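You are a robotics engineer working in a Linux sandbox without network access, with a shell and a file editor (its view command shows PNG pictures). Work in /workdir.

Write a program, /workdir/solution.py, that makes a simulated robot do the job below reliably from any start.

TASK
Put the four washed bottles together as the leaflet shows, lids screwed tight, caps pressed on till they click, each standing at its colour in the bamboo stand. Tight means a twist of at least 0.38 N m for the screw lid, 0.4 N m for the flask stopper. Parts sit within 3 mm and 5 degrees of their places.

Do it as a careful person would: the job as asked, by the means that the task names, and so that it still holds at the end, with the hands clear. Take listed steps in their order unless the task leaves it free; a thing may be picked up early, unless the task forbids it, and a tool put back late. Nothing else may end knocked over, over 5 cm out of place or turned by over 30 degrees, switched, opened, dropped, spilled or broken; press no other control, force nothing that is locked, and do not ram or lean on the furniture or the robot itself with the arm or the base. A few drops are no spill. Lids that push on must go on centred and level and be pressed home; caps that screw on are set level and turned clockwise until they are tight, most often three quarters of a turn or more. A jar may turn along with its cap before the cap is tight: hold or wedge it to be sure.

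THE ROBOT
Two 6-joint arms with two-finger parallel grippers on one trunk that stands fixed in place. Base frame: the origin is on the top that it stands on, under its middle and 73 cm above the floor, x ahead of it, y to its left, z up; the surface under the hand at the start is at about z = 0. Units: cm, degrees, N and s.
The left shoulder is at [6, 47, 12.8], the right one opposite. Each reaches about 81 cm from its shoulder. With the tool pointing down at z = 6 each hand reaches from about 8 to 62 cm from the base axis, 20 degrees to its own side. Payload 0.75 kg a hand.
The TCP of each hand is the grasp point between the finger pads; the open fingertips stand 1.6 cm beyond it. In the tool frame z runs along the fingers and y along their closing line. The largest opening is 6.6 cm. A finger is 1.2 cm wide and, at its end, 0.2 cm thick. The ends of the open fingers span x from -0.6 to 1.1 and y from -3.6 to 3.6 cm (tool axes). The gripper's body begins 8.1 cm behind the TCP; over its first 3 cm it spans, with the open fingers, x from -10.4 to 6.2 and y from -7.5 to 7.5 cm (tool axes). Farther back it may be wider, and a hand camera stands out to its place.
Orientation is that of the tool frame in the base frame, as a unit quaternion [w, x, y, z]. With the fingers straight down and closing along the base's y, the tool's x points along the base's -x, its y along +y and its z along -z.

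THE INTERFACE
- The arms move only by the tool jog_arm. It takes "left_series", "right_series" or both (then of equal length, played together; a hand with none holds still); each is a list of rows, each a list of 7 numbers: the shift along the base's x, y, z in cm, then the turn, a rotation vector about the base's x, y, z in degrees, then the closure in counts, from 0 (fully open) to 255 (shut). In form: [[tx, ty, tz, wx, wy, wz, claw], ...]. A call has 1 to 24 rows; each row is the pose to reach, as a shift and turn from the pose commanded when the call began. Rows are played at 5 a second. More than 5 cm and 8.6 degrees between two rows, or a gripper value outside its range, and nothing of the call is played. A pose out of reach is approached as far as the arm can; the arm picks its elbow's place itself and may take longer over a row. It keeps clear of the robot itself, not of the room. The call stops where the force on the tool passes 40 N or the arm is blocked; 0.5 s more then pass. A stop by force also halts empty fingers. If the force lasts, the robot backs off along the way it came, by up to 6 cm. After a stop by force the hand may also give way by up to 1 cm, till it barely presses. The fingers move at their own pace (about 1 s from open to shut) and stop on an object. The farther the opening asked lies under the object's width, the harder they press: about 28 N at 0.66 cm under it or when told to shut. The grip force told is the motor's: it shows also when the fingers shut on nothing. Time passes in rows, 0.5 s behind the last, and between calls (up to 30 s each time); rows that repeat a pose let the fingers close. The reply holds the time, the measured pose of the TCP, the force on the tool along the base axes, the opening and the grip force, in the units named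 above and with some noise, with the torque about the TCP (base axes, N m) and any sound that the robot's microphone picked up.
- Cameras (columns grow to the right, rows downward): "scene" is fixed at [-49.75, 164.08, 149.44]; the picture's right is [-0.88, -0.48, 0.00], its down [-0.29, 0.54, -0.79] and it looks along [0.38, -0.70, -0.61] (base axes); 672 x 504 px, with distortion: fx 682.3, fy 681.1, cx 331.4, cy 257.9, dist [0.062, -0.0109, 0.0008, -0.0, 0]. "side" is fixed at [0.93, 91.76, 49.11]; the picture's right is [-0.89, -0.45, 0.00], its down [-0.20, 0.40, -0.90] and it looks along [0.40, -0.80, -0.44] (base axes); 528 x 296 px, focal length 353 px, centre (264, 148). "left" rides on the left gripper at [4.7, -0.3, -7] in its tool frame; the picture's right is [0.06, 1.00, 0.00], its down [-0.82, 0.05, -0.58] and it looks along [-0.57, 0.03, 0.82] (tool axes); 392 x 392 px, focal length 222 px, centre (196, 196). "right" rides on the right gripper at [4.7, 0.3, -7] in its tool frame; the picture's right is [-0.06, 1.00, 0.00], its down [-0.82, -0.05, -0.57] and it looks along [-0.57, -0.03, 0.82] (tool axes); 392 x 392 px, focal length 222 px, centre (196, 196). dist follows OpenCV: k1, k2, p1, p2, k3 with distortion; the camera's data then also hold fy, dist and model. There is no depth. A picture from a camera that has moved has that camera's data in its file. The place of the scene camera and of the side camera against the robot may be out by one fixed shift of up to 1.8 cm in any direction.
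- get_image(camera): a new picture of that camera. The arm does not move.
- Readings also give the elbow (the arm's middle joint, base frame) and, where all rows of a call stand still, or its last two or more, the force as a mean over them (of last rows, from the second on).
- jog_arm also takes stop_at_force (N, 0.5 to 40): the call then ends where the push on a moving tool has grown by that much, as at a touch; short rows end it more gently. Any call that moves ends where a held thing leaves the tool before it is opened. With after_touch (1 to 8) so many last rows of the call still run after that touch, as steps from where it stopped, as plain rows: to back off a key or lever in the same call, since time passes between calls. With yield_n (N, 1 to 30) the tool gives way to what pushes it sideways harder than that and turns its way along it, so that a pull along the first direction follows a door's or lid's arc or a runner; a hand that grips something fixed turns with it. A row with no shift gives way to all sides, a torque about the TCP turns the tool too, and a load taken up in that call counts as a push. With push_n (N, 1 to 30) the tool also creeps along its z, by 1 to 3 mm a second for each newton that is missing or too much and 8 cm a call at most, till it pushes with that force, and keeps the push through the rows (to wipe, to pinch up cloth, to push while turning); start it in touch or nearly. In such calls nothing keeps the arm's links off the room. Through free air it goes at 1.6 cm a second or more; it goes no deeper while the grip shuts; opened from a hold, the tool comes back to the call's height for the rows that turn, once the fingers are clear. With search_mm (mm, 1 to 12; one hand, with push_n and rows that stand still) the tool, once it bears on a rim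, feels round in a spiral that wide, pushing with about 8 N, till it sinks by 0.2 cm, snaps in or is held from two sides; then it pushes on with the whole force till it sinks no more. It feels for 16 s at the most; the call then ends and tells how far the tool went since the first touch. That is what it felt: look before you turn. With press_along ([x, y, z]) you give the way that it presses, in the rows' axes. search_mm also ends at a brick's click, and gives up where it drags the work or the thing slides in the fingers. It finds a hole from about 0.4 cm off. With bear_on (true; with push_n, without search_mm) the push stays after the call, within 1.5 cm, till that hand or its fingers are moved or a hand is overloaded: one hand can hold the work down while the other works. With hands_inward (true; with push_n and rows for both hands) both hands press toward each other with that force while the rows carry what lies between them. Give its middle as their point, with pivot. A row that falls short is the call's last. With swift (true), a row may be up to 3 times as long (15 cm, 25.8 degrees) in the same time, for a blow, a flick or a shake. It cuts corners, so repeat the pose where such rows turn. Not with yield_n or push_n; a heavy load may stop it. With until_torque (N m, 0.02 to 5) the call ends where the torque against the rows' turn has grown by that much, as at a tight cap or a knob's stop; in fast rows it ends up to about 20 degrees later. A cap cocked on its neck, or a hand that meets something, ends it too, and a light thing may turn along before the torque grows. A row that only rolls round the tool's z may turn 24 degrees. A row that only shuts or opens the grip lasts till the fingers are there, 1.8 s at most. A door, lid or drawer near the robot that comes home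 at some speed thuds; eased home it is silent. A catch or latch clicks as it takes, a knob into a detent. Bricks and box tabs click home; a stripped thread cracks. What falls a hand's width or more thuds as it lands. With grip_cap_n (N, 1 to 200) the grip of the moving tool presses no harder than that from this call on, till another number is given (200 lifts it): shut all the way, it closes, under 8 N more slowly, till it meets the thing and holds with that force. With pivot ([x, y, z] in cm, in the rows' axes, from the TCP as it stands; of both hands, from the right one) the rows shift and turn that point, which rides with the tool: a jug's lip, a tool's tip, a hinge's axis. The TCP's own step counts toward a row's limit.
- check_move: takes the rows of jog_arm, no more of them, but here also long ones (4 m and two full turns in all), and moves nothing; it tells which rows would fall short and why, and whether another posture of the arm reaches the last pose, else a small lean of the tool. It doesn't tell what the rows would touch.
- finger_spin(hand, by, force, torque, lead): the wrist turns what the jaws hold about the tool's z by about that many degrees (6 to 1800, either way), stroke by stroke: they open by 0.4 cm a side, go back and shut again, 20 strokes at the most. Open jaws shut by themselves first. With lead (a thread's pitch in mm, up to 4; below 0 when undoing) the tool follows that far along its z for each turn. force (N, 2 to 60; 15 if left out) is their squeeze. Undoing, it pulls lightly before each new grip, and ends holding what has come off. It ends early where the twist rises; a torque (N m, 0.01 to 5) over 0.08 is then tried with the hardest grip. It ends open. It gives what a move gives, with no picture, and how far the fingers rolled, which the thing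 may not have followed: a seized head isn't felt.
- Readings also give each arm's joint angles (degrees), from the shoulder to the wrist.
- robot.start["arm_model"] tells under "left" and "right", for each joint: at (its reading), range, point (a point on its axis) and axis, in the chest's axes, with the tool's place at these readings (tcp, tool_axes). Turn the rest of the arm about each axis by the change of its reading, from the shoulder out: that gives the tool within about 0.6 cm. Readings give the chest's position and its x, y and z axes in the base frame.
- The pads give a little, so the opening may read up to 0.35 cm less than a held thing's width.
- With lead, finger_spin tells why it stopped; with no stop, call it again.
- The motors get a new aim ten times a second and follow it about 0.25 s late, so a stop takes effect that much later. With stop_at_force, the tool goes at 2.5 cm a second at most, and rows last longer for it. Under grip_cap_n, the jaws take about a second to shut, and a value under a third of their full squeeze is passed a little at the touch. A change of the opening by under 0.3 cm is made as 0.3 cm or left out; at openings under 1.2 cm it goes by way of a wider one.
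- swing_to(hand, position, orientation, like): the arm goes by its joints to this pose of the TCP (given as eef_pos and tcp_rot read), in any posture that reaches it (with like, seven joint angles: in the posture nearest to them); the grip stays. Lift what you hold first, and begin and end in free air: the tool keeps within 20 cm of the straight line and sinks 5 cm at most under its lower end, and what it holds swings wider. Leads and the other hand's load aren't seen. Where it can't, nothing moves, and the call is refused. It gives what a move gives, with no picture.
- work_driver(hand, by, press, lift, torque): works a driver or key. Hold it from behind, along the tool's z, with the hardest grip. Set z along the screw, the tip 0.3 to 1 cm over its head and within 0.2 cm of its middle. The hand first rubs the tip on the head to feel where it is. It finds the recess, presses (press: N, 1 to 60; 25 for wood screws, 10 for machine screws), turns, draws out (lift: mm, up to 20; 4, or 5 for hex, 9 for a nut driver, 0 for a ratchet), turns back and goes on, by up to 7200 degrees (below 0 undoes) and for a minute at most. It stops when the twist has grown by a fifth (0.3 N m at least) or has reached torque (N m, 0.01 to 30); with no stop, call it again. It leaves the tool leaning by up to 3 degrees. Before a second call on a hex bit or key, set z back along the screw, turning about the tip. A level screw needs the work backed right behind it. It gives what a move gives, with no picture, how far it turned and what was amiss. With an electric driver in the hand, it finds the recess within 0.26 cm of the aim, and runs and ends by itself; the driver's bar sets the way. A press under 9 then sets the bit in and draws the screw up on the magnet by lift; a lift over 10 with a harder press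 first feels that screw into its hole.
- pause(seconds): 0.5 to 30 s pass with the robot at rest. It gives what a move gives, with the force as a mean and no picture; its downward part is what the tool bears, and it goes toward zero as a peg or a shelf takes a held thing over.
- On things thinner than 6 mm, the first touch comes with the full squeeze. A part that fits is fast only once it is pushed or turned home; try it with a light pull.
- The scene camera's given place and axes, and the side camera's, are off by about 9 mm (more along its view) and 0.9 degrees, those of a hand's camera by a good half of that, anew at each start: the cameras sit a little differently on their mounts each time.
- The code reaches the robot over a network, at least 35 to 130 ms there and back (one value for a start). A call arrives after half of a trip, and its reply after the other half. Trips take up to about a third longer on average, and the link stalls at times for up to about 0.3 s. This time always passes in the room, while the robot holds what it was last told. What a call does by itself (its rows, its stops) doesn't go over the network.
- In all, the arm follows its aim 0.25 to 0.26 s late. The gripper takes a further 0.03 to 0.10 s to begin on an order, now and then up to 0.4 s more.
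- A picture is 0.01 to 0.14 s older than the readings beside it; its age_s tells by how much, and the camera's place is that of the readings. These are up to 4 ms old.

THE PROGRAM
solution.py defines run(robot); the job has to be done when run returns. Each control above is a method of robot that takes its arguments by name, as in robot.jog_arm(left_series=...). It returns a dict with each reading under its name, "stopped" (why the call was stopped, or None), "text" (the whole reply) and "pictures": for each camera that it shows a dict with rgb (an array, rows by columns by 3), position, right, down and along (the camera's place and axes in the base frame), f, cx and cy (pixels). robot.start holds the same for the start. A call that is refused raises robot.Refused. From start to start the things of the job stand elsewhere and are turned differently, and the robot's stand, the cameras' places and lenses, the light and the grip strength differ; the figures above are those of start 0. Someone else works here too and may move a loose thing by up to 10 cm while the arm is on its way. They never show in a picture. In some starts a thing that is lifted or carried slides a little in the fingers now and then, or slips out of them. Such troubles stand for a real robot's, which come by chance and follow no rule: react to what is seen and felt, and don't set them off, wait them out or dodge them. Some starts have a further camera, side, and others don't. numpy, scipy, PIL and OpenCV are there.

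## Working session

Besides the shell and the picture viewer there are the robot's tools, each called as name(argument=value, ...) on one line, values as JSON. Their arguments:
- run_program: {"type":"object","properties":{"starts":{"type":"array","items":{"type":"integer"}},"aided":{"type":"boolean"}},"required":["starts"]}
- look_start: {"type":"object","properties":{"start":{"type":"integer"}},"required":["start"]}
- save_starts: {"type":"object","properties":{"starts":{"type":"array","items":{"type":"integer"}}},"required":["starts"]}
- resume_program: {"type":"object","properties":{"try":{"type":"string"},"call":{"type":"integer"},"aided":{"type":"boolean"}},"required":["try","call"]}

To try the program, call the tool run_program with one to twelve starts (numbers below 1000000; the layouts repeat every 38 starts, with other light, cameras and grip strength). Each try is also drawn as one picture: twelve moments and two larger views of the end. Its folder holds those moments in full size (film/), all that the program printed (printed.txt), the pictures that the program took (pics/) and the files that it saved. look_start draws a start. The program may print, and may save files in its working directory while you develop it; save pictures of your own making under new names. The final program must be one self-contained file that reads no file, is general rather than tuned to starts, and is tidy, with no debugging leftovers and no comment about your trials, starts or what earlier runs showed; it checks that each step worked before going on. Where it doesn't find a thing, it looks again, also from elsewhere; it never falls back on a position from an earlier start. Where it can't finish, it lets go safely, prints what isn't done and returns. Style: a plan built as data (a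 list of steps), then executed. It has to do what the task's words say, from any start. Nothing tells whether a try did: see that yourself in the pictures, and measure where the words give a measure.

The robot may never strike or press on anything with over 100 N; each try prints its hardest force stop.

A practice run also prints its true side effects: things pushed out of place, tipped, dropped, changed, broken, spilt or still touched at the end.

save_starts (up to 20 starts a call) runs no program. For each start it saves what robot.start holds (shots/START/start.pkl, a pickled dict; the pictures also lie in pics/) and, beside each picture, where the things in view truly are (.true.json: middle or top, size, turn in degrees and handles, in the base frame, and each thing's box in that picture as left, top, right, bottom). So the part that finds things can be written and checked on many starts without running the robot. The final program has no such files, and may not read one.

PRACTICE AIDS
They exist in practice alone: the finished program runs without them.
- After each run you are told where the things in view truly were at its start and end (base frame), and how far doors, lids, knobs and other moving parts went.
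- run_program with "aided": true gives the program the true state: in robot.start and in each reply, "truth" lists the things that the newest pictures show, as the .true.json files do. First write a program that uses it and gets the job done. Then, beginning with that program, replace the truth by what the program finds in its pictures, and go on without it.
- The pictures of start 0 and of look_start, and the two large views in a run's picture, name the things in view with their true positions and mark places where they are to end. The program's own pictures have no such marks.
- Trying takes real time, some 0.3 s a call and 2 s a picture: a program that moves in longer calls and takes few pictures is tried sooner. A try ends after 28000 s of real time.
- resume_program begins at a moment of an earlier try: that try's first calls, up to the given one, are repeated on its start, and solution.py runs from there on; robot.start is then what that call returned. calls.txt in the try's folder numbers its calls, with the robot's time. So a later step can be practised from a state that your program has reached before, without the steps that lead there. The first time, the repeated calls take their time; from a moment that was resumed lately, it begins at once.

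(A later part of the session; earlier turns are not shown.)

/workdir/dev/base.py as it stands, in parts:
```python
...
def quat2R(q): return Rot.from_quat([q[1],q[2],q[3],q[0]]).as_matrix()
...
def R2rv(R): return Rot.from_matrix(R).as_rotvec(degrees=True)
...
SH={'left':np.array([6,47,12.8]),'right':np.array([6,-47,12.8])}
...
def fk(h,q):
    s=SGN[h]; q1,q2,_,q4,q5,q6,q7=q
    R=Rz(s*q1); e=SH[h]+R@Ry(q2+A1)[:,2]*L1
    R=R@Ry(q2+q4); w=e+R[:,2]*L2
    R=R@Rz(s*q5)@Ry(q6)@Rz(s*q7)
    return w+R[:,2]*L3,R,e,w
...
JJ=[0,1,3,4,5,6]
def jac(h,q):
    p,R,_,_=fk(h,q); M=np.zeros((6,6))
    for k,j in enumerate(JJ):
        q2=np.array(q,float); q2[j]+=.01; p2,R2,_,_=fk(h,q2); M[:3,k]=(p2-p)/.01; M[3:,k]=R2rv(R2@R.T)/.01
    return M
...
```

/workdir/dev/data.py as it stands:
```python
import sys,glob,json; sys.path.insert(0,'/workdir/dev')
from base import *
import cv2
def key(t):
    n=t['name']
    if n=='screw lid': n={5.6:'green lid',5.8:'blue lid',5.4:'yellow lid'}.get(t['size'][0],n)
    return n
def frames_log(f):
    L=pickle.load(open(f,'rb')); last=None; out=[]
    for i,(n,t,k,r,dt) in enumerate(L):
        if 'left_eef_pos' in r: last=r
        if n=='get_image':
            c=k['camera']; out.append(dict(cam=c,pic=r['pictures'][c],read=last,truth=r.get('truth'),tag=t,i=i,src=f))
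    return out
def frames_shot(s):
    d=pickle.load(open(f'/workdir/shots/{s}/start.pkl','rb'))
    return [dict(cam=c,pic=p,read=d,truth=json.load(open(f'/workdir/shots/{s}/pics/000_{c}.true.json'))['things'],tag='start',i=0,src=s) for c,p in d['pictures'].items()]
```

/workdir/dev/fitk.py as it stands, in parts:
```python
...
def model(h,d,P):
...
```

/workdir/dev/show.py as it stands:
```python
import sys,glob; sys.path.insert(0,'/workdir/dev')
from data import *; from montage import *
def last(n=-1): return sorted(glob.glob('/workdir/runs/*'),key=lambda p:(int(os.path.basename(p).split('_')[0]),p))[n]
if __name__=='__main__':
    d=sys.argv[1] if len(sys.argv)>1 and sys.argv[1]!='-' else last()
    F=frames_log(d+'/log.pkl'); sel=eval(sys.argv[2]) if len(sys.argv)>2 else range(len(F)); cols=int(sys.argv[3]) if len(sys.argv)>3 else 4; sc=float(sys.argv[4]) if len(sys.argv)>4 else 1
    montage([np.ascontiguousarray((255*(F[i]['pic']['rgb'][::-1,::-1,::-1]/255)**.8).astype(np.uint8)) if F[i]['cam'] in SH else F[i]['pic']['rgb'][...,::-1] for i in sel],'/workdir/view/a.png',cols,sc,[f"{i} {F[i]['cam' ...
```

```bash
cd /workdir; cat > /tmp/a.py <<'EOF'
import sys; sys.path.insert(0,'dev')
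from data import *
np.set_printoptions(precision=2,suppress=True,linewidth=190,floatmode='fixed',sign=' ')
def qref(h,r):
    q0=np.array(r[h+'_joint angles']); q=q0.copy(); p,R=np.array(r[h+'_eef_pos']),quat2R(r[h+'_tcp_rot'])
    for _ in range(2):
        p0,R0,_,_=fk(h,q); M=jac(h,q); A=np.vstack([M[:3]/.015,M[3:]/.08,np.eye(6)/.035]); b=np.r_[(p-p0)/.015,R2rv(R@R0.T)/.08,(q0-q)[JJ]/.035]
        q[JJ]+=np.linalg.lstsq(A,b,rcond=None)[0]
    return q[JJ]
im=np.full((4*230,6*310,3),255,np.uint8); row=0
for st in (2,12):
    D=pickle.load(open(f'runs/013_start{st}/servo.pkl','rb'))
    for h in SH:
        d=[a for a in D if a[0]==h]; qc=np.array([a[2][JJ] for a in d]); qm=np.array([qref(h,a[3]) for a in d]); b=qc-qm; dq=np.diff(qm,axis=0,prepend=qm[:1]); dc=np.diff(qc,axis=0,prepend=qc[:1])
        for j in range(6):
            ox,oy=j*310+155,row*230+115; cv2.line(im,(ox-150,oy),(ox+150,oy),(200,200,200)); cv2.line(im,(ox,oy-110),(ox,oy+110),(200,200,200))
            for v in (-1,1): cv2.line(im,(ox-150,oy-v*60),(ox+150,oy-v*60),(230,230,230))
            for i in range(len(d)):
                if d[i][1]=='swing': continue
                cv2.circle(im,(int(ox+np.clip(dq[i,j],-2.5,2.5)*60),int(oy-b[i,j]*60)),2 if d[i][1][1]==0 else 3,[(255,0,0),(0,0,255),(0,150,0),(0,0,0)][i//23],-1 if d[i][1][1]==0 else 1)
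        row+=1
        if st==2 and h=='left':
            for i in range(0,30): print(d[i][1],'dc',dc[i],'dq',dq[i],'b',b[i],d[i][3]['t'])
cv2.imwrite('view/a.png',im)
EOF
python3 /tmp/a.py
```

```text
swing dc [ 0.00  0.00  0.00  0.00  0.00  0.00] dq [ 0.00  0.00  0.00  0.00  0.00  0.00] b [-0.27 -1.77  0.38  0.10 -0.51 -0.42] 1.8
(1, 0) dc [ 0.66  0.26  0.72  0.36  0.00  0.46] dq [ 0.41 -0.01  1.19  0.00 -0.51 -0.09] b [-0.02 -1.49 -0.09  0.46 -0.00  0.14] 2.7
(1, 0) dc [ 0.00  0.00 -0.42 -0.10 -0.22  0.00] dq [-0.02 -0.04  0.10  0.18 -0.03 -0.00] b [-0.00 -1.45 -0.61  0.18 -0.19  0.14] 3.5
(1, 3) dc [-1.09  0.00  0.43  0.45  0.00 -1.46] dq [-0.97 -0.06  0.01  0.43 -0.16 -1.43] b [-0.12 -1.39 -0.19  0.20 -0.04  0.11] 5.1
(3, 0) dc [ 0.18 -0.84  0.00  0.00 -1.16  1.40] dq [ 0.08 -0.67  0.09  0.08 -0.94  1.11] b [-0.01 -1.56 -0.28  0.12 -0.26  0.39] 6.4
(2, 0) dc [-2.87 -3.15 -1.62  0.49  2.69  0.00] dq [-2.60 -3.17 -0.94  0.39  2.22  0.30] b [-0.28 -1.54 -0.96  0.22  0.21  0.09] 7.4
(2, 0) dc [-3.51  0.00  2.59  0.22  0.00 -3.71] dq [-3.97 -0.23  1.74  0.52  0.08 -3.91] b [ 0.18 -1.31 -0.10 -0.08  0.13  0.30] 8.7
(1, 3) dc [ 1.60  0.00  0.00 -0.38 -2.53  1.49] dq [ 1.43 -0.03  0.03 -0.28 -2.25  1.40] b [ 0.35 -1.28 -0.13 -0.18 -0.15  0.39] 10.1
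(2, 0) dc [ 6.77  0.78 -0.08 -0.89  0.00  0.00] dq [ 6.73  0.15  0.01 -0.94 -0.12  0.41] b [ 0.39 -0.65 -0.22 -0.12 -0.03 -0.02] 11.2
(1, 0) dc [ 0.00  0.00  0.00 -0.72  0.00  0.00] dq [ 0.31 -0.02 -0.01 -0.80  0.10  0.01] b [ 0.09 -0.63 -0.21 -0.04 -0.13 -0.03] 12.0
(3, 0) dc [ 0.00 -0.76  0.00  0.09  1.13  0.00] dq [ 0.03  0.01  0.01  0.02  0.80 -0.10] b [ 0.06 -1.40 -0.21  0.02  0.21  0.07] 13.4
(3, 3) dc [ 0.00 -0.06 -4.01  0.00 -6.39  0.00] dq [ 0.08 -0.03 -4.00 -0.21 -5.57  0.09] b [-0.03 -1.42 -0.23  0.23 -0.60 -0.02] 15.3
(3, 0) dc [ 0.00  0.75  1.04  0.05  0.00 -4.47] dq [-0.05  0.01  0.38  0.33 -0.32 -4.49] b [ 0.02 -0.68  0.43 -0.05 -0.28  0.00] 16.6
(3, 0) dc [-0.49  1.61 -0.22  0.20  0.70  2.02] dq [-0.32  1.22  0.11  0.08  0.51  1.50] b [-0.14 -0.29  0.10  0.06 -0.09  0.53] 17.8
(1, 0) dc [ 0.06 -0.43  2.09  0.00  2.03  0.00] dq [-0.05  0.02  2.00  0.07  1.58  0.31] b [-0.03 -0.74  0.18 -0.01  0.37  0.21] 18.6
(1, 0) dc [ 0.00 -2.96 -0.78 -0.93  1.29  0.40] dq [ 0.15 -2.04 -0.19 -0.88  1.73  0.58] b [-0.18 -1.67 -0.40 -0.06 -0.07  0.03] 19.5
(1, 0) dc [-0.99  1.73 -0.24 -1.27  1.07  1.37] dq [-0.72 -0.11 -0.02 -1.19  0.88  1.32] b [-0.45  0.16 -0.63 -0.14  0.11  0.08] 20.4
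(3, 0) dc [-1.91 -3.70 -0.91  1.70  0.00  0.57] dq [-2.27 -2.00 -0.72  1.49  0.18  0.48] b [-0.09 -1.54 -0.83  0.07 -0.07  0.17] 21.6
(3, 0) dc [ 0.22  2.22  0.12  0.23  0.00  0.00] dq [ 0.00  0.60 -0.06  0.22 -0.07  0.02] b [ 0.13  0.08 -0.65  0.08 -0.00  0.14] 22.9
(1, 0) dc [ 0.00  0.00 -0.14  0.34  0.67  0.00] dq [ 0.06  0.23 -0.22  0.26  0.66  0.08] b [ 0.07 -0.15 -0.57  0.15  0.01  0.07] 23.7
(1, 0) dc [-0.90  2.87  1.61  0.00  0.61  0.00] dq [-0.51  2.61  0.93  0.20  0.42  0.11] b [-0.33  0.11  0.10 -0.05  0.20 -0.04] 24.6
(1, 0) dc [ 0.24  2.66  0.44  0.00 -0.42  2.73] dq [ 0.02  2.58  0.85 -0.19 -0.41  2.59] b [-0.10  0.19 -0.31  0.14  0.19  0.10] 25.4
(3, 0) dc [ 0.58 -0.49  0.00 -0.02  0.00  0.00] dq [ 0.29  0.10  0.00 -0.00  0.01  0.19] b [ 0.19 -0.39 -0.31  0.13  0.18 -0.10] 26.7
swing dc [ 13.86   9.27  -9.73   0.18 -30.11  -0.81] dq [ 13.73   9.09  -9.47   0.32 -29.18  -0.80] b [ 0.31 -0.21 -0.57 -0.02 -0.75 -0.10] 28.1
(1, 3) dc [ 0.00  0.48  0.08 -0.33  0.18 -0.39] dq [ 0.19  0.41 -0.02 -0.31 -0.42 -0.30] b [ 0.12 -0.14 -0.47 -0.04 -0.15 -0.20] 29.6
(1, 3) dc [ 0.00  0.00  0.68 -0.17  0.00 -0.73] dq [-0.01  0.09  0.27 -0.10 -0.01 -1.11] b [ 0.13 -0.23 -0.07 -0.11 -0.14  0.17] 31.0
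(3, 0) dc [-3.66  0.00  0.00 -4.89 -1.66  4.34] dq [-3.21  0.10  0.23 -4.90 -1.68  4.51] b [-0.32 -0.33 -0.30 -0.09 -0.12 -0.00] 32.3
(3, 0) dc [ 1.10  0.00 -0.50  1.47  0.00  0.00] dq [ 0.59  0.02 -0.21  1.39  0.18  0.08] b [ 0.19 -0.35 -0.59 -0.01 -0.30 -0.08] 33.5
(1, 0) dc [-1.83  0.00 -1.73 -0.25  0.00  0.00] dq [-1.70  0.06 -1.93 -0.10  0.17 -0.29] b [ 0.06 -0.40 -0.39 -0.16 -0.47  0.21] 34.5
(2, 3) dc [ 0.34 -3.68  3.04 -0.91  3.16 -0.60] dq [ 0.08 -2.49  2.75 -0.79  2.47 -0.59] b [ 0.32 -1.59 -0.10 -0.28  0.22  0.20] 36.1
```

View /workdir/view/a.png

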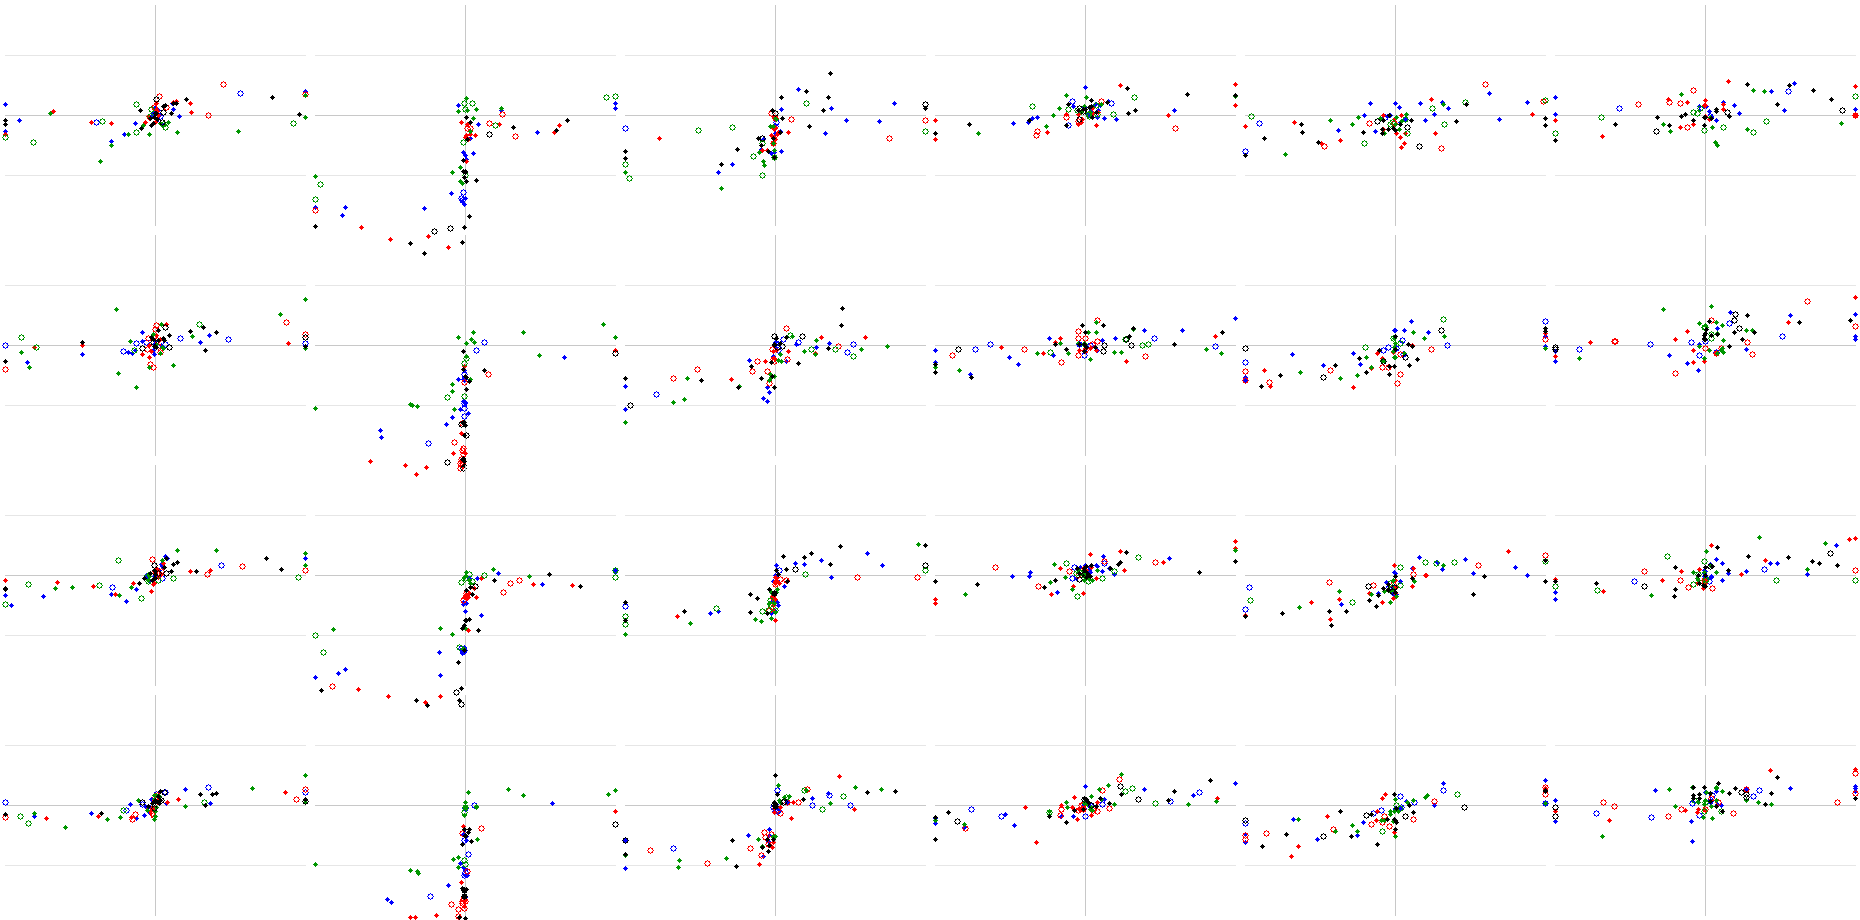

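```bash
cd /workdir; cat > /tmp/b.py <<'EOF'
exec(open('/tmp/a.py').read().split("im=np.full")[0])
A=[]
for st in (2,12):
    D=pickle.load(open(f'runs/013_start{st}/servo.pkl','rb'))
    for h in SH:
        d=[a for a in D if a[0]==h]; qc=np.array([a[2][JJ] for a in d]); qm=np.array([qref(h,a[3]) for a in d]); b=qc-qm; dq=np.diff(qm,axis=0,prepend=qm[:1]); dc=np.diff(qc,axis=0,prepend=qc[:1])
        sw=np.array([a[1]=='swing' for a in d]); hold=np.array([0 if a[1]=='swing' else a[1][1] for a in d]); n=np.array([0 if a[1]=='swing' else a[1][0] for a in d])
        lev=np.array([[np.hypot(*(f[0]-SH[h])[:2]),np.hypot(*(f[3]-SH[h])[:2]),np.hypot(*(f[2]-SH[h])[:2])] for f in (fk(h,np.insert(q,2,0)) for q in qm)])
        A.append((st,h,qc,qm,b,dq,dc,sw,hold,n,lev))
for j in range(6):
    print('joint',j); R=[];
    for st,h,qc,qm,b,dq,dc,sw,hold,n,lev in A:
        m=(np.abs(dc[:,j])>(.8,2.2,1.1,.8,.8,.8)[j])&~sw; s=np.sign(dc[:,j]); X_=np.c_[np.ones(len(s)),s]
        if j==1: X_=np.c_[X_,(lev[:,1]-45)/10,s*(lev[:,1]-45)/10]
        c=np.linalg.lstsq(X_[m],b[m,j],rcond=None)[0]; e=b[:,j]-X_@c; 
        z=(dc[:,j]==0)&~sw; pb=np.roll(b[:,j],1)-c[0]
        print('  ',st,h,c,'sd',e[m].std().round(2),m.sum(),'| still: dq sd',dq[z,j].std().round(2),'centre',dq[z&(np.abs(pb)<.12),j].std().round(2),'slope',np.polyfit(pb[z],dq[z,j],1)[0].round(2))
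        R+=[(e[i],np.abs(dc[i]).sum(),hold[i],n[i],e[i-1] if m[i-1] else np.nan) for i in np.where(m)[0]]
    R=np.array(R); k=~np.isnan(R[:,4]); print('   sd small/large',R[R[:,1]<6,0].std().round(2),R[R[:,1]>=6,0].std().round(2),'hold',R[R[:,2]>0,0].std().round(2),'lag',np.corrcoef(R[k,0],R[k,4])[0,1].round(2),k.sum())
print([ (np.abs(dc[i]).sum().round(1),np.abs(dq[i][[0,3,4,5]]-dc[i][[0,3,4,5]]).round(2)) for st,h,qc,qm,b,dq,dc,sw,hold,n,lev in A for i in range(1,len(dc)) if np.abs(dc[i]).sum()<.45 and not sw[i]])
EOF
python3 /tmp/b.py
```

```text
joint 0
   2 left [-0.04  0.20] sd 0.23 29 | still: dq sd 0.16 centre 0.11 slope 0.61
   2 right [ 0.03  0.19] sd 0.2 28 | still: dq sd 0.21 centre 0.19 slope 0.57
   12 left [-0.06  0.22] sd 0.13 29 | still: dq sd 0.15 centre 0.04 slope 0.66
   12 right [-0.01  0.18] sd 0.11 28 | still: dq sd 0.13 centre 0.03 slope 0.62
   sd small/large 0.16 0.19 hold 0.16 lag 0.55 26
joint 1
   2 left [-1.18  1.03 -0.27  0.09] sd 0.1 14 | still: dq sd 0.11 centre 0.11 slope 0.12
   2 right [-0.18 -0.06  0.07 -0.25] sd 0.07 5 | still: dq sd 0.13 centre 0.18 slope 0.1
   12 left [-1.26  1.19 -0.27  0.22] sd 0.07 14 | still: dq sd 0.13 centre 0.16 slope 0.15
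   12 right [-0.24 -0.14  0.04 -0.27] sd 0.06 5 | still: dq sd 0.13 centre 0.0 slope 0.12
   sd small/large 0.08 0.08 hold 0.1 lag -0.08 4
joint 2
   2 left [-0.35  0.43] sd 0.28 22 | still: dq sd 0.17 centre 0.03 slope 0.36
   2 right [-0.36  0.41] sd 0.23 26 | still: dq sd 0.18 centre 0.06 slope 0.36
   12 left [-0.23  0.47] sd 0.17 22 | still: dq sd 0.09 centre 0.01 slope 0.22
   12 right [-0.29  0.53] sd 0.15 26 | still: dq sd 0.12 centre nan slope 0.25
   sd small/large 0.19 0.23 hold 0.22 lag 0.27 28
joint 3
   2 left [ 0.01  0.22] sd 0.17 25 | still: dq sd 0.17 centre 0.15 slope 0.75
   2 right [-0.06  0.16] sd 0.17 36 | still: dq sd 0.24 centre 0.06 slope 0.99
   12 left [ 0.07  0.24] sd 0.15 25 | still: dq sd 0.17 centre 0.07 slope 0.67
   12 right [-0.03  0.24] sd 0.15 36 | still: dq sd 0.18 centre 0.08 slope 0.82
   sd small/large 0.17 0.15 hold 0.16 lag -0.17 54
joint 4
   2 left [-0.11  0.24] sd 0.19 32 | still: dq sd 0.25 centre 0.15 slope 0.84
   2 right [-0.14  0.32] sd 0.16 35 | still: dq sd 0.17 centre 0.1 slope 0.49
   12 left [-0.19  0.32] sd 0.18 32 | still: dq sd 0.17 centre 0.06 slope 0.57
   12 right [-0.14  0.34] sd 0.15 35 | still: dq sd 0.21 centre 0.07 slope 0.7
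   sd small/large 0.17 0.18 hold 0.16 lag -0.09 38
joint 5
   2 left [ 0.05  0.20] sd 0.21 33 | still: dq sd 0.23 centre 0.14 slope 0.67
   2 right [ 0.12  0.26] sd 0.18 29 | still: dq sd 0.21 centre 0.13 slope 0.54
   12 left [ 0.02  0.24] sd 0.18 33 | still: dq sd 0.21 centre 0.06 slope 0.69
   12 right [ 0.04  0.22] sd 0.19 29 | still: dq sd 0.16 centre 0.11 slope 0.6
   sd small/large 0.2 0.18 hold 0.18 lag 0.16 52
[(np.float64(0.0), array([ 0.00,  0.31,  0.19,  0.31])), (np.float64(0.0), array([ 0.03,  0.02,  0.02,  0.10]))]
numpy/_core/_methods.py:222: RuntimeWarning: Degrees of freedom <= 0 for slice
  ret = _var(a, axis=axis, dtype=dtype, out=out, ddof=ddof,
numpy/_core/_methods.py:180: RuntimeWarning: invalid value encountered in divide
  arrmean = um.true_divide(arrmean, div, out=arrmean,
numpy/_core/_methods.py:214: RuntimeWarning: invalid value encountered in scalar divide
  ret = ret.dtype.type(ret / rcount)
```

```bash
mkdir -p /workdir/src; cd /workdir; cat > src/10_kin.py <<'EOF'
# --------------------------------------------------------------------------- geometry

UP = np.array([0.0, 0.0, 1.0])
SIDES = {"left": -1, "right": 1}
SHOULDER = {"left": np.array([6.0, 47.0, 12.8]), "right": np.array([6.0, -47.0, 12.8])}
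UPPER_ARM, UPPER_BEND, FOREARM, HAND = math.hypot(30, 6), math.degrees(math.atan2(6, 30)), 30.0, 19.97
JOINT_LOW = np.array([-170.0, -100.0, 22.0, -100.0, -100.0, -165.0])
JOINT_HIGH = np.array([170.0, 69.0, 174.0, 100.0, 122.0, 165.0])
OPEN = 6.6
TIP = np.array([0.22, 0.0, 1.3])  # the point between the pads that does the gripping, tool frame


def unit(v):
    return v / np.maximum(np.linalg.norm(v, axis=-1, keepdims=True), 1e-12)


def spin(vector):
    """Rotation matrices of rotation vectors in degrees."""
    return Rotation.from_rotvec(np.asarray(vector, float), degrees=True).as_matrix()


def spin_of(matrix):
    return Rotation.from_matrix(matrix).as_rotvec(degrees=True)


def about(axis, degrees):
    """Rotation matrices about the x (0), y (1) or z (2) axis."""
    angle = np.radians(degrees)
    i, j = (axis + 1) % 3, (axis + 2) % 3
    matrix = np.zeros(np.shape(angle) + (3, 3))
    matrix[..., axis, axis] = 1
    matrix[..., i, i] = matrix[..., j, j] = np.cos(angle)
    matrix[..., j, i] = np.sin(angle)
    matrix[..., i, j] = -np.sin(angle)
    return matrix


def rotate(matrix, vector):
    return np.einsum("...ij,...j->...i", matrix, vector)


def tool_axes(yaw, tilt=0.0, roll=0.0):
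    """Fingers down, leaning by tilt towards the heading yaw, then rolled about themselves."""
    return about(2, yaw) @ about(1, 180 - np.asarray(tilt, float)) @ about(2, roll)


def lean(axes):
    """Degrees between a frame's z and the vertical."""
    return math.degrees(math.acos(min(1.0, abs(axes[2, 2]))))


def heading(side, point):
    offset = np.asarray(point)[..., :2] - SHOULDER[side][:2]
    return np.degrees(np.arctan2(offset[..., 1], offset[..., 0]))


def forward(side, q):
    """TCP, tool axes, elbow and wrist of the ideal arm."""
    q, sign = np.asarray(q, float), SIDES[side]
    axes = about(2, sign * q[..., 0])
    elbow = SHOULDER[side] + (axes @ about(1, q[..., 1] + UPPER_BEND))[..., 2] * UPPER_ARM
    axes = axes @ about(1, q[..., 1] + q[..., 2])
    wrist = elbow + axes[..., 2] * FOREARM
    axes = axes @ about(2, sign * q[..., 3]) @ about(1, q[..., 4]) @ about(2, sign * q[..., 5])
    return wrist + axes[..., 2] * HAND, axes, elbow, wrist


def inverse(side, tcp, axes):
    """Joints of the ideal arm with the forearm rolled least; NaN where out of reach."""
    sign = SIDES[side]
    wrist = np.asarray(tcp) - axes[..., 2] * HAND - SHOULDER[side]
    cosine = ((wrist ** 2).sum(-1) - UPPER_ARM ** 2 - FOREARM ** 2) / (2 * UPPER_ARM * FOREARM)
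    bend = np.arccos(np.clip(cosine, -1, 1))
    swing = np.degrees(np.arctan2(wrist[..., 1], wrist[..., 0]))
    lift = np.degrees(np.arctan2(np.hypot(wrist[..., 0], wrist[..., 1]), wrist[..., 2])
                      - np.arctan2(FOREARM * np.sin(bend), UPPER_ARM + FOREARM * np.cos(bend)))
    bend = np.degrees(bend)
    rest = np.swapaxes(about(2, swing) @ about(1, lift + bend), -1, -2) @ axes
    way = np.where(rest[..., 0, 2] < 0, -1.0, 1.0)
    q = np.stack([sign * swing, lift - UPPER_BEND, bend + UPPER_BEND,
                  sign * np.degrees(np.arctan2(way * rest[..., 1, 2], way * rest[..., 0, 2])),
                  way * np.degrees(np.arccos(np.clip(rest[..., 2, 2], -1, 1))),
                  sign * np.degrees(np.arctan2(way * rest[..., 2, 1], -way * rest[..., 2, 0]))], -1)
    return np.where((np.abs(cosine) < 1)[..., None], q, np.nan)


def in_range(q):
    return ((q >= JOINT_LOW) & (q <= JOINT_HIGH)).all(-1)


def slopes(pose_of, x, step=0.01):
    """A pose (point, axes) and its 6 x n derivative (cm, degrees) by the vector x."""
    points, axes = pose_of(x + np.vstack([np.zeros(len(x)), step * np.eye(len(x))]))[:2]
    change = np.hstack([points[1:] - points[0], spin_of(axes[1:] @ axes[0].T)])
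    return points[0], axes[0], change.T / step


def difference(point, axes, from_point, from_axes):
    return np.r_[point - from_point, spin_of(axes @ from_axes.T)]


class Model:
    """Where one arm's tool and camera truly are, given its joint readings.

    The errors are: six joint offsets, three sags under gravity, the tilt and shift of the arm's
    foot, and the shift and turn of the camera on its mount.
    """
    SPREAD = np.array([1.5, 1.5, 1.5, 3, 3, 3, .4, .4, .4, .25, .25, .2, .2, .2, .35, .35, .5, .35, .35, .35])

    def __init__(self, side):
        self.side = side
        self.error = np.zeros(20)
        self.prior, self.prior_weight = np.zeros(20), np.diag(self.SPREAD ** -2.0)
        mirror = -SIDES[side]
        self.lens = np.array([4.72, -0.285 * mirror, -7.03])
        self.lens_axes = Rotation.from_matrix(np.array([[.0605 * mirror, .998, 0], [-.8165, .0495 * mirror, -.575],
                                                        [-.574, .035 * mirror, .818]]).T).as_matrix()

    def offsets(self, q, error):
        forearm = np.sin(np.radians(q[..., 1] + q[..., 2]))
        upper = np.sin(np.radians(q[..., 1] + UPPER_BEND))
        hand = np.sin(np.radians(q[..., 1] + q[..., 2] + q[..., 4]))
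        nil = np.zeros_like(hand * error[..., 0])
        return error[..., :6] + np.stack([nil, error[..., 6] * (upper + 0.6 * forearm - 1),
                                          error[..., 7] * (forearm + 0.4 * hand - 1), nil,
                                          error[..., 8] * hand, nil], -1)

    def foot(self, error):
        return about(0, error[..., 9]) @ about(1, error[..., 10]), SHOULDER[self.side] + error[..., 11:14]

    def tool(self, q, error=None):
        error = self.error if error is None else error
        tcp, axes, elbow, wrist = forward(self.side, q + self.offsets(q, error))
        tilt, origin = self.foot(error)
        return rotate(tilt, tcp - SHOULDER[self.side]) + origin, tilt @ axes, elbow, wrist

    def mount(self, error=None):
        error = self.error if error is None else error
        return self.lens + error[..., 14:17], spin(error[..., 17:20]) @ self.lens_axes

    def camera(self, q, error=None):
        tcp, axes = self.tool(q, error)[:2]
        lens, lens_axes = self.mount(error)
        return tcp + rotate(axes, lens), axes @ lens_axes

    def joints(self, tcp, axes):
        """Readings that bring the tool near this true pose."""
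        q = inverse(self.side, np.asarray(tcp) - self.error[11:14], axes)
        return q - self.offsets(q, self.error)

    def refine(self, q, point, goal, axes, yaw_weight=0.05):
        """Readings near q that put a point of the tool frame at goal, with these tool axes."""
        def pose_of(joints):
            tcp, tool = self.tool(joints)[:2]
            return tcp + tool @ point, tool

        weight = np.array([10, 10, 10, 1, 1, yaw_weight])
        for _ in range(6):
            at, tool, slope = slopes(pose_of, q)
            slope, miss = slope * weight[:, None], difference(goal, axes, at, tool) * weight
            step = np.linalg.solve(slope.T @ slope + 0.001 * np.eye(6), slope.T @ miss)
            q = q + step * min(1, 10 / max(np.abs(step).max(), 1e-9))
            if np.abs(step).max() < 0.02:
                break
        return q
EOF
cat > src/00_head.py <<'EOF'
"""Puts the four washed bottles together in the bamboo stand, in the order of the leaflet.

Units are cm, degrees and N. Both hand cameras are calibrated on the things on the table, every
part is found and measured in their pictures, and each step is checked before the next begins.
"""
import math
import re
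from dataclasses import dataclass, field

import cv2
import numpy as np
from scipy.spatial.transform import Rotation


EOF
cat > src/40_arm.py <<'EOF'
# --------------------------------------------------------------------------- driving an arm

class Arm:
    """One arm: its readings, and moves that allow for the friction in its soft joints."""

    def __init__(self, robot, side):
        self.robot, self.side, self.model = robot, side, Model(side)
        self.claw, self.held = 0, None
        self.read(robot.start)
        self.lag, self.lag_known = self.band(self.q, 0), False

    def read(self, reply):
        """Takes the readings of a reply; the joints are sharpened by the finer reading of the TCP."""
        def value(name):
            return np.array(reply[f"{self.side}_{name}"], float)

        told, rot = np.delete(value("joint angles"), 2), value("tcp_rot")
        weight = 1 / np.repeat([0.015, 0.08], 3)
        tcp, axes, slope = slopes(lambda q: forward(self.side, q), told)
        miss = difference(value("eef_pos"), Rotation.from_quat(np.roll(rot, -1)).as_matrix(), tcp, axes) * weight
        slope = slope * weight[:, None]
        self.q = told + np.linalg.solve(slope.T @ slope + np.eye(6) / 0.035 ** 2, slope.T @ miss)
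        self.width, self.squeeze = float(value("gripper_width")), float(value("finger_force"))
        self.force, self.torque = value("contact_force"), value("torque")
        self.stopped, self.text = reply.get("stopped"), reply.get("text", "")

    def pose(self):
        return self.model.tool(self.q)[:2]

    def band(self, q, way):
        """By how much the command must lead each joint that moves this way (-1 to 1)."""
        lever = np.linalg.norm((forward(self.side, q)[3] - SHOULDER[self.side])[:2])
        middle = np.array([0, -0.027 * lever, -0.3, 0, -0.14, 0.05])
        return middle + way * np.array([0.18, 0.4 + 0.015 * lever, 0.45, 0.2, 0.28, 0.2])

    def play(self, path, **options):
        """Sends up to 24 joint vectors as the rows of one call. True if it ran to its end."""
        start, way, last = self.q, np.zeros(6), self.q
        origin, origin_axes = forward(self.side, start + self.lag)[:2]
        rows, at, at_axes = [], origin, origin_axes
        for q in path:
            way, last = np.clip(way + (q - last) / np.array([.2, .1, .12, .3, .3, .3]), -1, 1), q
            aim = q + self.band(q, way)
            tcp, axes = forward(self.side, aim)[:2]
            step = difference(tcp, axes, at, at_axes)
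            pieces = int(max(np.linalg.norm(step[:3]) / 4.9, np.linalg.norm(step[3:]) / 8.4)) + 1
            for part in np.arange(1, pieces + 1) / pieces:
                rows.append(difference(at + step[:3] * part, spin(step[3:] * part) @ at_axes, origin, origin_axes))
            at, at_axes = tcp, axes
        self.jog(rows[:24], **options)
        if self.stopped or options or len(rows) > 24:
            self.forget_lag(start)
        else:
            self.learn_lag(aim - self.q, way, start)
        return not self.stopped

    def jog(self, rows, **options):
        series = [[float(x) for x in row] + [int(self.claw)] for row in rows]
        self.read(self.robot.jog_arm(**{self.side + "_series": series}, **options))

    def forget_lag(self, start):
        self.lag, self.lag_known = self.band(self.q, np.clip((self.q - start) / 0.5, -1, 1) * 0.5), False

    def learn_lag(self, lag, way, start):
        moved = (np.abs(way) > 0.9) & (np.abs(self.q - start) > 0.15)
        far = np.abs(self.q - start).max() > 15 or not self.lag_known
        usual = self.band(self.q, way)
        gain = np.where(moved, 0.8 if far else np.array([.4, .8, .5, .4, .4, .4]), np.array([.3, 0, 0, .3, .3, .3]))
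        self.lag = np.clip(lag + gain * (usual - lag), self.band(self.q, -1) - 0.15, self.band(self.q, 1) + 0.15)
        self.lag_known = True

    def follow(self, corners, pace=3.4):
        """Goes by straight lines in joint space through these corners, easing in and out."""
        knots = np.vstack([self.q, *corners])
        dense = np.vstack([np.linspace(a, b, 25)[:-1] for a, b in zip(knots, knots[1:])] + [knots[-1]])
        tcp, axes = forward(self.side, dense)[:2]
        turned = np.linalg.norm(spin_of(axes[1:] @ np.swapaxes(axes[:-1], 1, 2)), axis=1)
        cost = np.max([np.linalg.norm(np.diff(tcp, axis=0), axis=1) / pace, turned / (2.1 * pace),
                       np.abs(np.diff(dense, axis=0)).max(1) / (2.6 * pace)], axis=0)
        along = np.r_[0, np.cumsum(cost)]
        ease = min(1.5, along[-1])
        count = int(math.ceil(along[-1] + ease + 1e-6))
        speed = np.minimum(np.minimum(np.arange(1, count + 1), np.arange(count, 0, -1)) / 2.5, 1)
        marks = np.cumsum(speed) / speed.sum() * along[-1]
        path = np.stack([np.interp(marks, along, dense[:, j]) for j in range(6)], 1)
        return all(self.play(piece) for piece in np.array_split(path, math.ceil(count / 21)))

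    def reach(self, point, goal, axes, pace=2.5):
        """Takes a point of the tool frame along a straight line to goal."""
        tcp, now = self.pose()
        at, q, corners = tcp + now @ point, self.q, []
        turn = spin_of(axes @ now.T)
        count = int(max(np.linalg.norm(goal - at) / 3, np.linalg.norm(turn) / 15)) + 1
        for part in np.arange(1, count + 1) / count:
            q = self.model.refine(q, point, at + (goal - at) * part, spin(turn * part) @ now)
            corners.append(q)
        return self.follow(corners, pace)

    def settle(self, point, goal, axes, within=0.08, height=0.15, tries=7):
        """Corrects until a point of the tool frame is at goal; the last bit is left to the wrist."""
        for _ in range(tries):
            tcp, now = self.pose()
            miss = difference(goal, axes, tcp + now @ point, now)
            side, level = np.linalg.norm(miss[:2]), np.linalg.norm(miss[3:5])
            if side < within and abs(miss[2]) < height and level < 1.0:
                return True
            if side < 0.25 and abs(miss[2]) < height and level < 0.7:
                def pose_of(q):
                    at, tool = self.model.tool(q)[:2]
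                    return at + tool @ point, tool

                slope = slopes(pose_of, self.q)[2][:2, 3:5]
                q = self.q.copy()
                q[3:5] += np.linalg.solve(slope.T @ slope + 0.002 * np.eye(2), slope.T @ miss[:2])
            else:
                q = self.model.refine(self.q, point, goal, axes)
            if not self.play([q]):
                break
        return False

    def set_width(self, width, **options):
        self.claw = int(round(255 * (1 - np.clip(width, 0, OPEN) / OPEN)))
        self.jog([np.zeros(6)], **options)
EOF
cat > dev/rec.py <<'EOF'


import pickle as _pickle


class Recorder:
    def __init__(s, robot):
        s._r = robot; s.start = robot.start; s.Refused = robot.Refused; s.log = []; s.tag = ''; s.last = robot.start
    def __getattr__(s, name):
        def call(**k):
            r = getattr(s._r, name)(**k)
            s.log.append((name, s.tag, k, r, 0))
            if 'left_eef_pos' in r: s.last = r
            return r
        return call
    def save(s): _pickle.dump(s.log, open('log.pkl', 'wb'))
EOF
cat > /tmp/e.py <<'EOF'
def run(robot):
    robot=Recorder(robot); rng=np.random.default_rng(0); N=[]
    for side in SIDES:
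        arm=Arm(robot,side); s=SIDES[side]
        for k in range(12):
            p=np.array([rng.uniform(25,40),-s*rng.uniform(12,45),rng.uniform(24,30)]); R=tool_axes(heading(side,p),rng.choice([10,20,35]))
            q=arm.model.joints(p-R@TIP,R)
            if not in_range(q): continue
            arm.follow([q]); e1=arm.pose()[0]+arm.pose()[1]@TIP-p
            p=p-[0,0,4]; arm.reach(TIP,p,R); e2=arm.pose()[0]+arm.pose()[1]@TIP-p
            n=len(robot.log); ok=arm.settle(TIP,p,R); e3=arm.pose()[0]+arm.pose()[1]@TIP-p; n=len(robot.log)-n
            p=p-[0,0,1]; arm.reach(TIP,p,R); e4=arm.pose()[0]+arm.pose()[1]@TIP-p
            N.append(np.r_[e1,e2,e3,e4,n,ok])
        arm.follow([arm.model.joints([25,-s*45,30],tool_axes(0))])
    N=np.array(N); print(np.round(np.sqrt((N**2).mean(0)),2),np.round(N.mean(0),2),N[:,-2],robot.last['t'])
EOF
cat src/00_head.py src/10_kin.py src/40_arm.py dev/rec.py /tmp/e.py > solution.py
```

```text
(no output)
```

run_program(starts=[2], aided=true)

```text
start 2: the program ran to its end; ended at 143 s after 111 calls; force stops 0; side effects: none; picture: runs/014_start2/film.png
truly, at the start (base frame, cm): bamboo bottle stand middle [37.2, 3.9, 1.7], turned -94.0 degrees; infuser bottle middle [67.8, 33.7, 8.0], turned -96.0 degrees; fruit basket middle [59.9, -28.4, 4.9], turned 108.0 degrees; pip sieve middle [25.5, 11.2, 1.3], turned 95.0 degrees; mixer bottle middle [42.1, -36.3, 7.5], turned -22.0 degrees; wire mixing ball middle [20.8, 18.7, 1.8], turned 79.0 degrees; strainer middle [29.5, -34.8, 1.3], turned 176.0 degrees; tea flask middle [20.1, 38.6, 8.3], turned -157.0 degrees; tea basket middle [47.2, 29.3, 3.6], turned -90.0 degrees; filter bottle middle [40.5, -24.2, 8.5], turned -94.0 degrees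; filter holder middle [57.4, 33.9, 4.1], turned 173.0 degrees; carbon filter middle [48.2, -16.1, 2.6], turned 34.0 degrees; screw lid middle [31.5, -22.2, 2.3], turned 77.0 degrees; spout cap middle [27.8, 22.3, 1.0], turned -107.0 degrees; screw lid middle [32.8, 33.2, 2.2], turned -87.0 degrees; spout cap middle [20.6, 2.1, 1.0], turned 46.0 degrees
truly, at the end (base frame, cm): bamboo bottle stand middle [37.2, 3.9, 1.7], turned -94.0 degrees; infuser bottle middle [67.8, 33.7, 8.0], turned -96.0 degrees; fruit basket middle [59.9, -28.4, 4.9], turned 108.0 degrees; pip sieve middle [25.5, 11.2, 1.3], turned 95.0 degrees; mixer bottle middle [42.1, -36.3, 7.5], turned -22.0 degrees; wire mixing ball middle [20.8, 18.7, 1.8], turned 79.0 degrees; strainer middle [29.5, -34.8, 1.3], turned 176.0 degrees; tea flask middle [20.1, 38.6, 8.3], turned -157.0 degrees; tea basket middle [47.2, 29.3, 3.6], turned -90.0 degrees; filter bottle middle [40.5, -24.2, 8.5], turned -94.0 degrees; filter holder middle [57.4, 33.9, 4.1], turned 173.0 degrees; carbon filter middle [48.2, -16.1, 2.6], turned 34.0 degrees; screw lid middle [31.5, -22.2, 2.3], turned 77.0 degrees; spout cap middle [27.8, 22.3, 1.0], turned -107.0 degrees; screw lid middle [32.8, 33.2, 2.2], turned -87.0 degrees; spout cap middle [20.6, 2.1, 1.0], turned 46.0 degrees
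[0.11 0.14 0.16 0.11 0.12 0.1  0.04 0.04 0.06 0.06 0.07 0.11 2.09 1.  ] [-0.   -0.03 -0.01  0.01  0.03  0.02  0.01  0.    0.01  0.01 -0.   -0.05
  1.54  1.  ] [5. 1. 3. 0. 0. 1. 2. 3. 1. 1. 1. 1. 4. 0. 1. 2. 3. 0. 4. 1. 0. 1. 0. 2.] 142.8
```

```bash
cd /workdir; cat > /tmp/e.py <<'EOF'
def aim_at(arm,target,yaw,tilt,roll,height):
    for more in range(0,40,5):
        axes=tool_axes(yaw,tilt+more,roll); ray=axes@about(1,-17)@UP; lens=axes@arm.model.lens
        tcp=target-ray*(height+lens[2]-target[2])/-ray[2]-lens
        q=arm.model.joints(tcp,axes)
        if in_range(q) and q[2]>35: return q
def polar(arm,inward,r,z,tilt):
    yaw=SIDES[arm.side]*inward; p=SHOULDER[arm.side]*[1,1,0]+about(2,yaw)@[r,0,z]
    return arm.model.joints(p,tool_axes(yaw,tilt))
def run(robot):
    robot=Recorder(robot); arms=[Arm(robot,s) for s in SIDES]
    try:
        for arm in arms:
            p=arm.pose()[0]; s=SIDES[arm.side]; r=np.linalg.norm((p-SHOULDER[arm.side])[:2])
            arm.follow([polar(arm,s*heading(arm.side,p),min(r,30),33,0),polar(arm,0,18,33,0)])
        for arm in arms:
            s=SIDES[arm.side]; robot.tag='survey'
            for v in ((-35,19,33,-3),(5,19,33,-3),(45,19,33,-3),(85,22,33,-3),(62,40,32,5),(32,40,32,5),(0,40,32,5)):
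                arm.follow([polar(arm,*v)]); robot.get_image(camera=arm.side)
            st=[t for t in robot.last['truth'] if 'stand' in t['name']]; st=st or [t for l in robot.log for t in l[3].get('truth',[]) if 'stand' in t['name']]
            c=np.array(st[0]['centre'])+[0,-s*3,1.7]; hd=heading(arm.side,c); robot.tag='stand'
            for tilt,dy,roll in ((15,0,0),(10,0,45),(25,-35,0),(45,-12,-15),(25,25,30)):
                q=aim_at(arm,c,hd+s*dy,tilt,s*roll,29)
                if q is None: print('skip',tilt,dy); continue
                arm.follow([q]); robot.get_image(camera=arm.side)
            arm.follow([polar(arm,0,18,33,0)])
        robot.get_image(camera='scene')
    finally: robot.save()
EOF
cat src/00_head.py src/10_kin.py src/40_arm.py dev/rec.py /tmp/e.py > solution.py; cp /tmp/e.py dev/tour.py
```

```text
(no output)
```

run_program(starts=[0,2], aided=true)

```text
start 0: the program ran to its end; ended at 73 s after 53 calls; force stops 0; side effects: none; picture: runs/015_start0/film.png
truly, at the start (base frame, cm): bamboo bottle stand middle [42.9, 5.3, 1.7], turned 83.0 degrees; infuser bottle middle [47.3, 30.8, 8.0], turned -159.0 degrees; fruit basket middle [21.5, -33.9, 4.9], turned 70.0 degrees; pip sieve middle [29.1, 12.2, 1.3], turned 6.0 degrees; mixer bottle middle [46.7, -32.9, 7.5], turned -81.0 degrees; wire mixing ball middle [23.7, 1.7, 1.8], turned -16.0 degrees; strainer middle [9.5, -20.5, 1.3], turned -157.0 degrees; tea flask middle [53.7, 40.6, 8.3], turned -115.0 degrees; tea basket middle [52.0, 50.9, 3.6], turned -179.0 degrees; filter bottle middle [69.4, -23.3, 8.5], turned 56.0 degrees; filter holder middle [42.2, 45.3, 4.1], turned -38.0 degrees; carbon filter middle [45.1, -42.2, 2.6], turned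 30.0 degrees; screw lid middle [33.1, -33.7, 2.3], turned 72.0 degrees; spout cap middle [28.5, 28.2, 1.0], turned -81.0 degrees; screw lid middle [38.4, 30.8, 2.2], turned 118.0 degrees; spout cap middle [29.3, -4.3, 1.0], turned 77.0 degrees
truly, at the end (base frame, cm): bamboo bottle stand middle [42.9, 5.3, 1.7], turned 83.0 degrees; infuser bottle middle [47.3, 30.8, 8.0], turned -159.0 degrees; fruit basket middle [21.5, -33.9, 4.9], turned 70.0 degrees; pip sieve middle [29.1, 12.2, 1.3], turned 6.0 degrees; mixer bottle middle [46.7, -32.9, 7.5], turned -81.0 degrees; wire mixing ball middle [23.7, 1.7, 1.8], turned -16.0 degrees; strainer middle [9.5, -20.5, 1.3], turned -157.0 degrees; tea flask middle [53.7, 40.6, 8.3], turned -115.0 degrees; tea basket middle [52.0, 50.9, 3.6], turned -179.0 degrees; filter bottle middle [69.4, -23.3, 8.5], turned 56.0 degrees; filter holder middle [42.2, 45.3, 4.1], turned -38.0 degrees; carbon filter middle [45.1, -42.2, 2.6], turned 30.0 degrees; screw lid middle [33.1, -33.7, 2.3], turned 72.0 degrees; spout cap middle [28.5, 28.2, 1.0], turned -81.0 degrees; screw lid middle [38.4, 30.8, 2.2], turned 118.0 degrees; spout cap middle [29.3, -4.3, 1.0], turned 77.0 degrees

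start 2: the program ran to its end; ended at 73 s after 51 calls; force stops 0; side effects: none; picture: runs/015_start2/film.png
truly, at the start (base frame, cm): bamboo bottle stand middle [37.2, 3.9, 1.7], turned -94.0 degrees; infuser bottle middle [67.8, 33.7, 8.0], turned -96.0 degrees; fruit basket middle [59.9, -28.4, 4.9], turned 108.0 degrees; pip sieve middle [25.5, 11.2, 1.3], turned 95.0 degrees; mixer bottle middle [42.1, -36.3, 7.5], turned -22.0 degrees; wire mixing ball middle [20.8, 18.7, 1.8], turned 79.0 degrees; strainer middle [29.5, -34.8, 1.3], turned 176.0 degrees; tea flask middle [20.1, 38.6, 8.3], turned -157.0 degrees; tea basket middle [47.2, 29.3, 3.6], turned -90.0 degrees; filter bottle middle [40.5, -24.2, 8.5], turned -94.0 degrees; filter holder middle [57.4, 33.9, 4.1], turned 173.0 degrees; carbon filter middle [48.2, -16.1, 2.6], turned 34.0 degrees; screw lid middle [31.5, -22.2, 2.3], turned 77.0 degrees; spout cap middle [27.8, 22.3, 1.0], turned -107.0 degrees; screw lid middle [32.8, 33.2, 2.2], turned -87.0 degrees; spout cap middle [20.6, 2.1, 1.0], turned 46.0 degrees
truly, at the end (base frame, cm): bamboo bottle stand middle [37.2, 3.9, 1.7], turned -94.0 degrees; infuser bottle middle [67.8, 33.7, 8.0], turned -96.0 degrees; fruit basket middle [59.9, -28.4, 4.9], turned 108.0 degrees; pip sieve middle [25.5, 11.2, 1.3], turned 95.0 degrees; mixer bottle middle [42.1, -36.3, 7.5], turned -22.0 degrees; wire mixing ball middle [20.8, 18.7, 1.8], turned 79.0 degrees; strainer middle [29.5, -34.8, 1.3], turned 176.0 degrees; tea flask middle [20.1, 38.6, 8.3], turned -157.0 degrees; tea basket middle [47.2, 29.3, 3.6], turned -90.0 degrees; filter bottle middle [40.5, -24.2, 8.5], turned -94.0 degrees; filter holder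 middle [57.4, 33.9, 4.1], turned 173.0 degrees; carbon filter middle [48.2, -16.1, 2.6], turned 34.0 degrees; screw lid middle [31.5, -22.2, 2.3], turned 77.0 degrees; spout cap middle [27.8, 22.3, 1.0], turned -107.0 degrees; screw lid middle [32.8, 33.2, 2.2], turned -87.0 degrees; spout cap middle [20.6, 2.1, 1.0], turned 46.0 degrees
skip 45 -12
```

```bash
cd /workdir; python3 dev/show.py runs/015_start0 "range(24)" 6 .8
```

```text
(no output)
```

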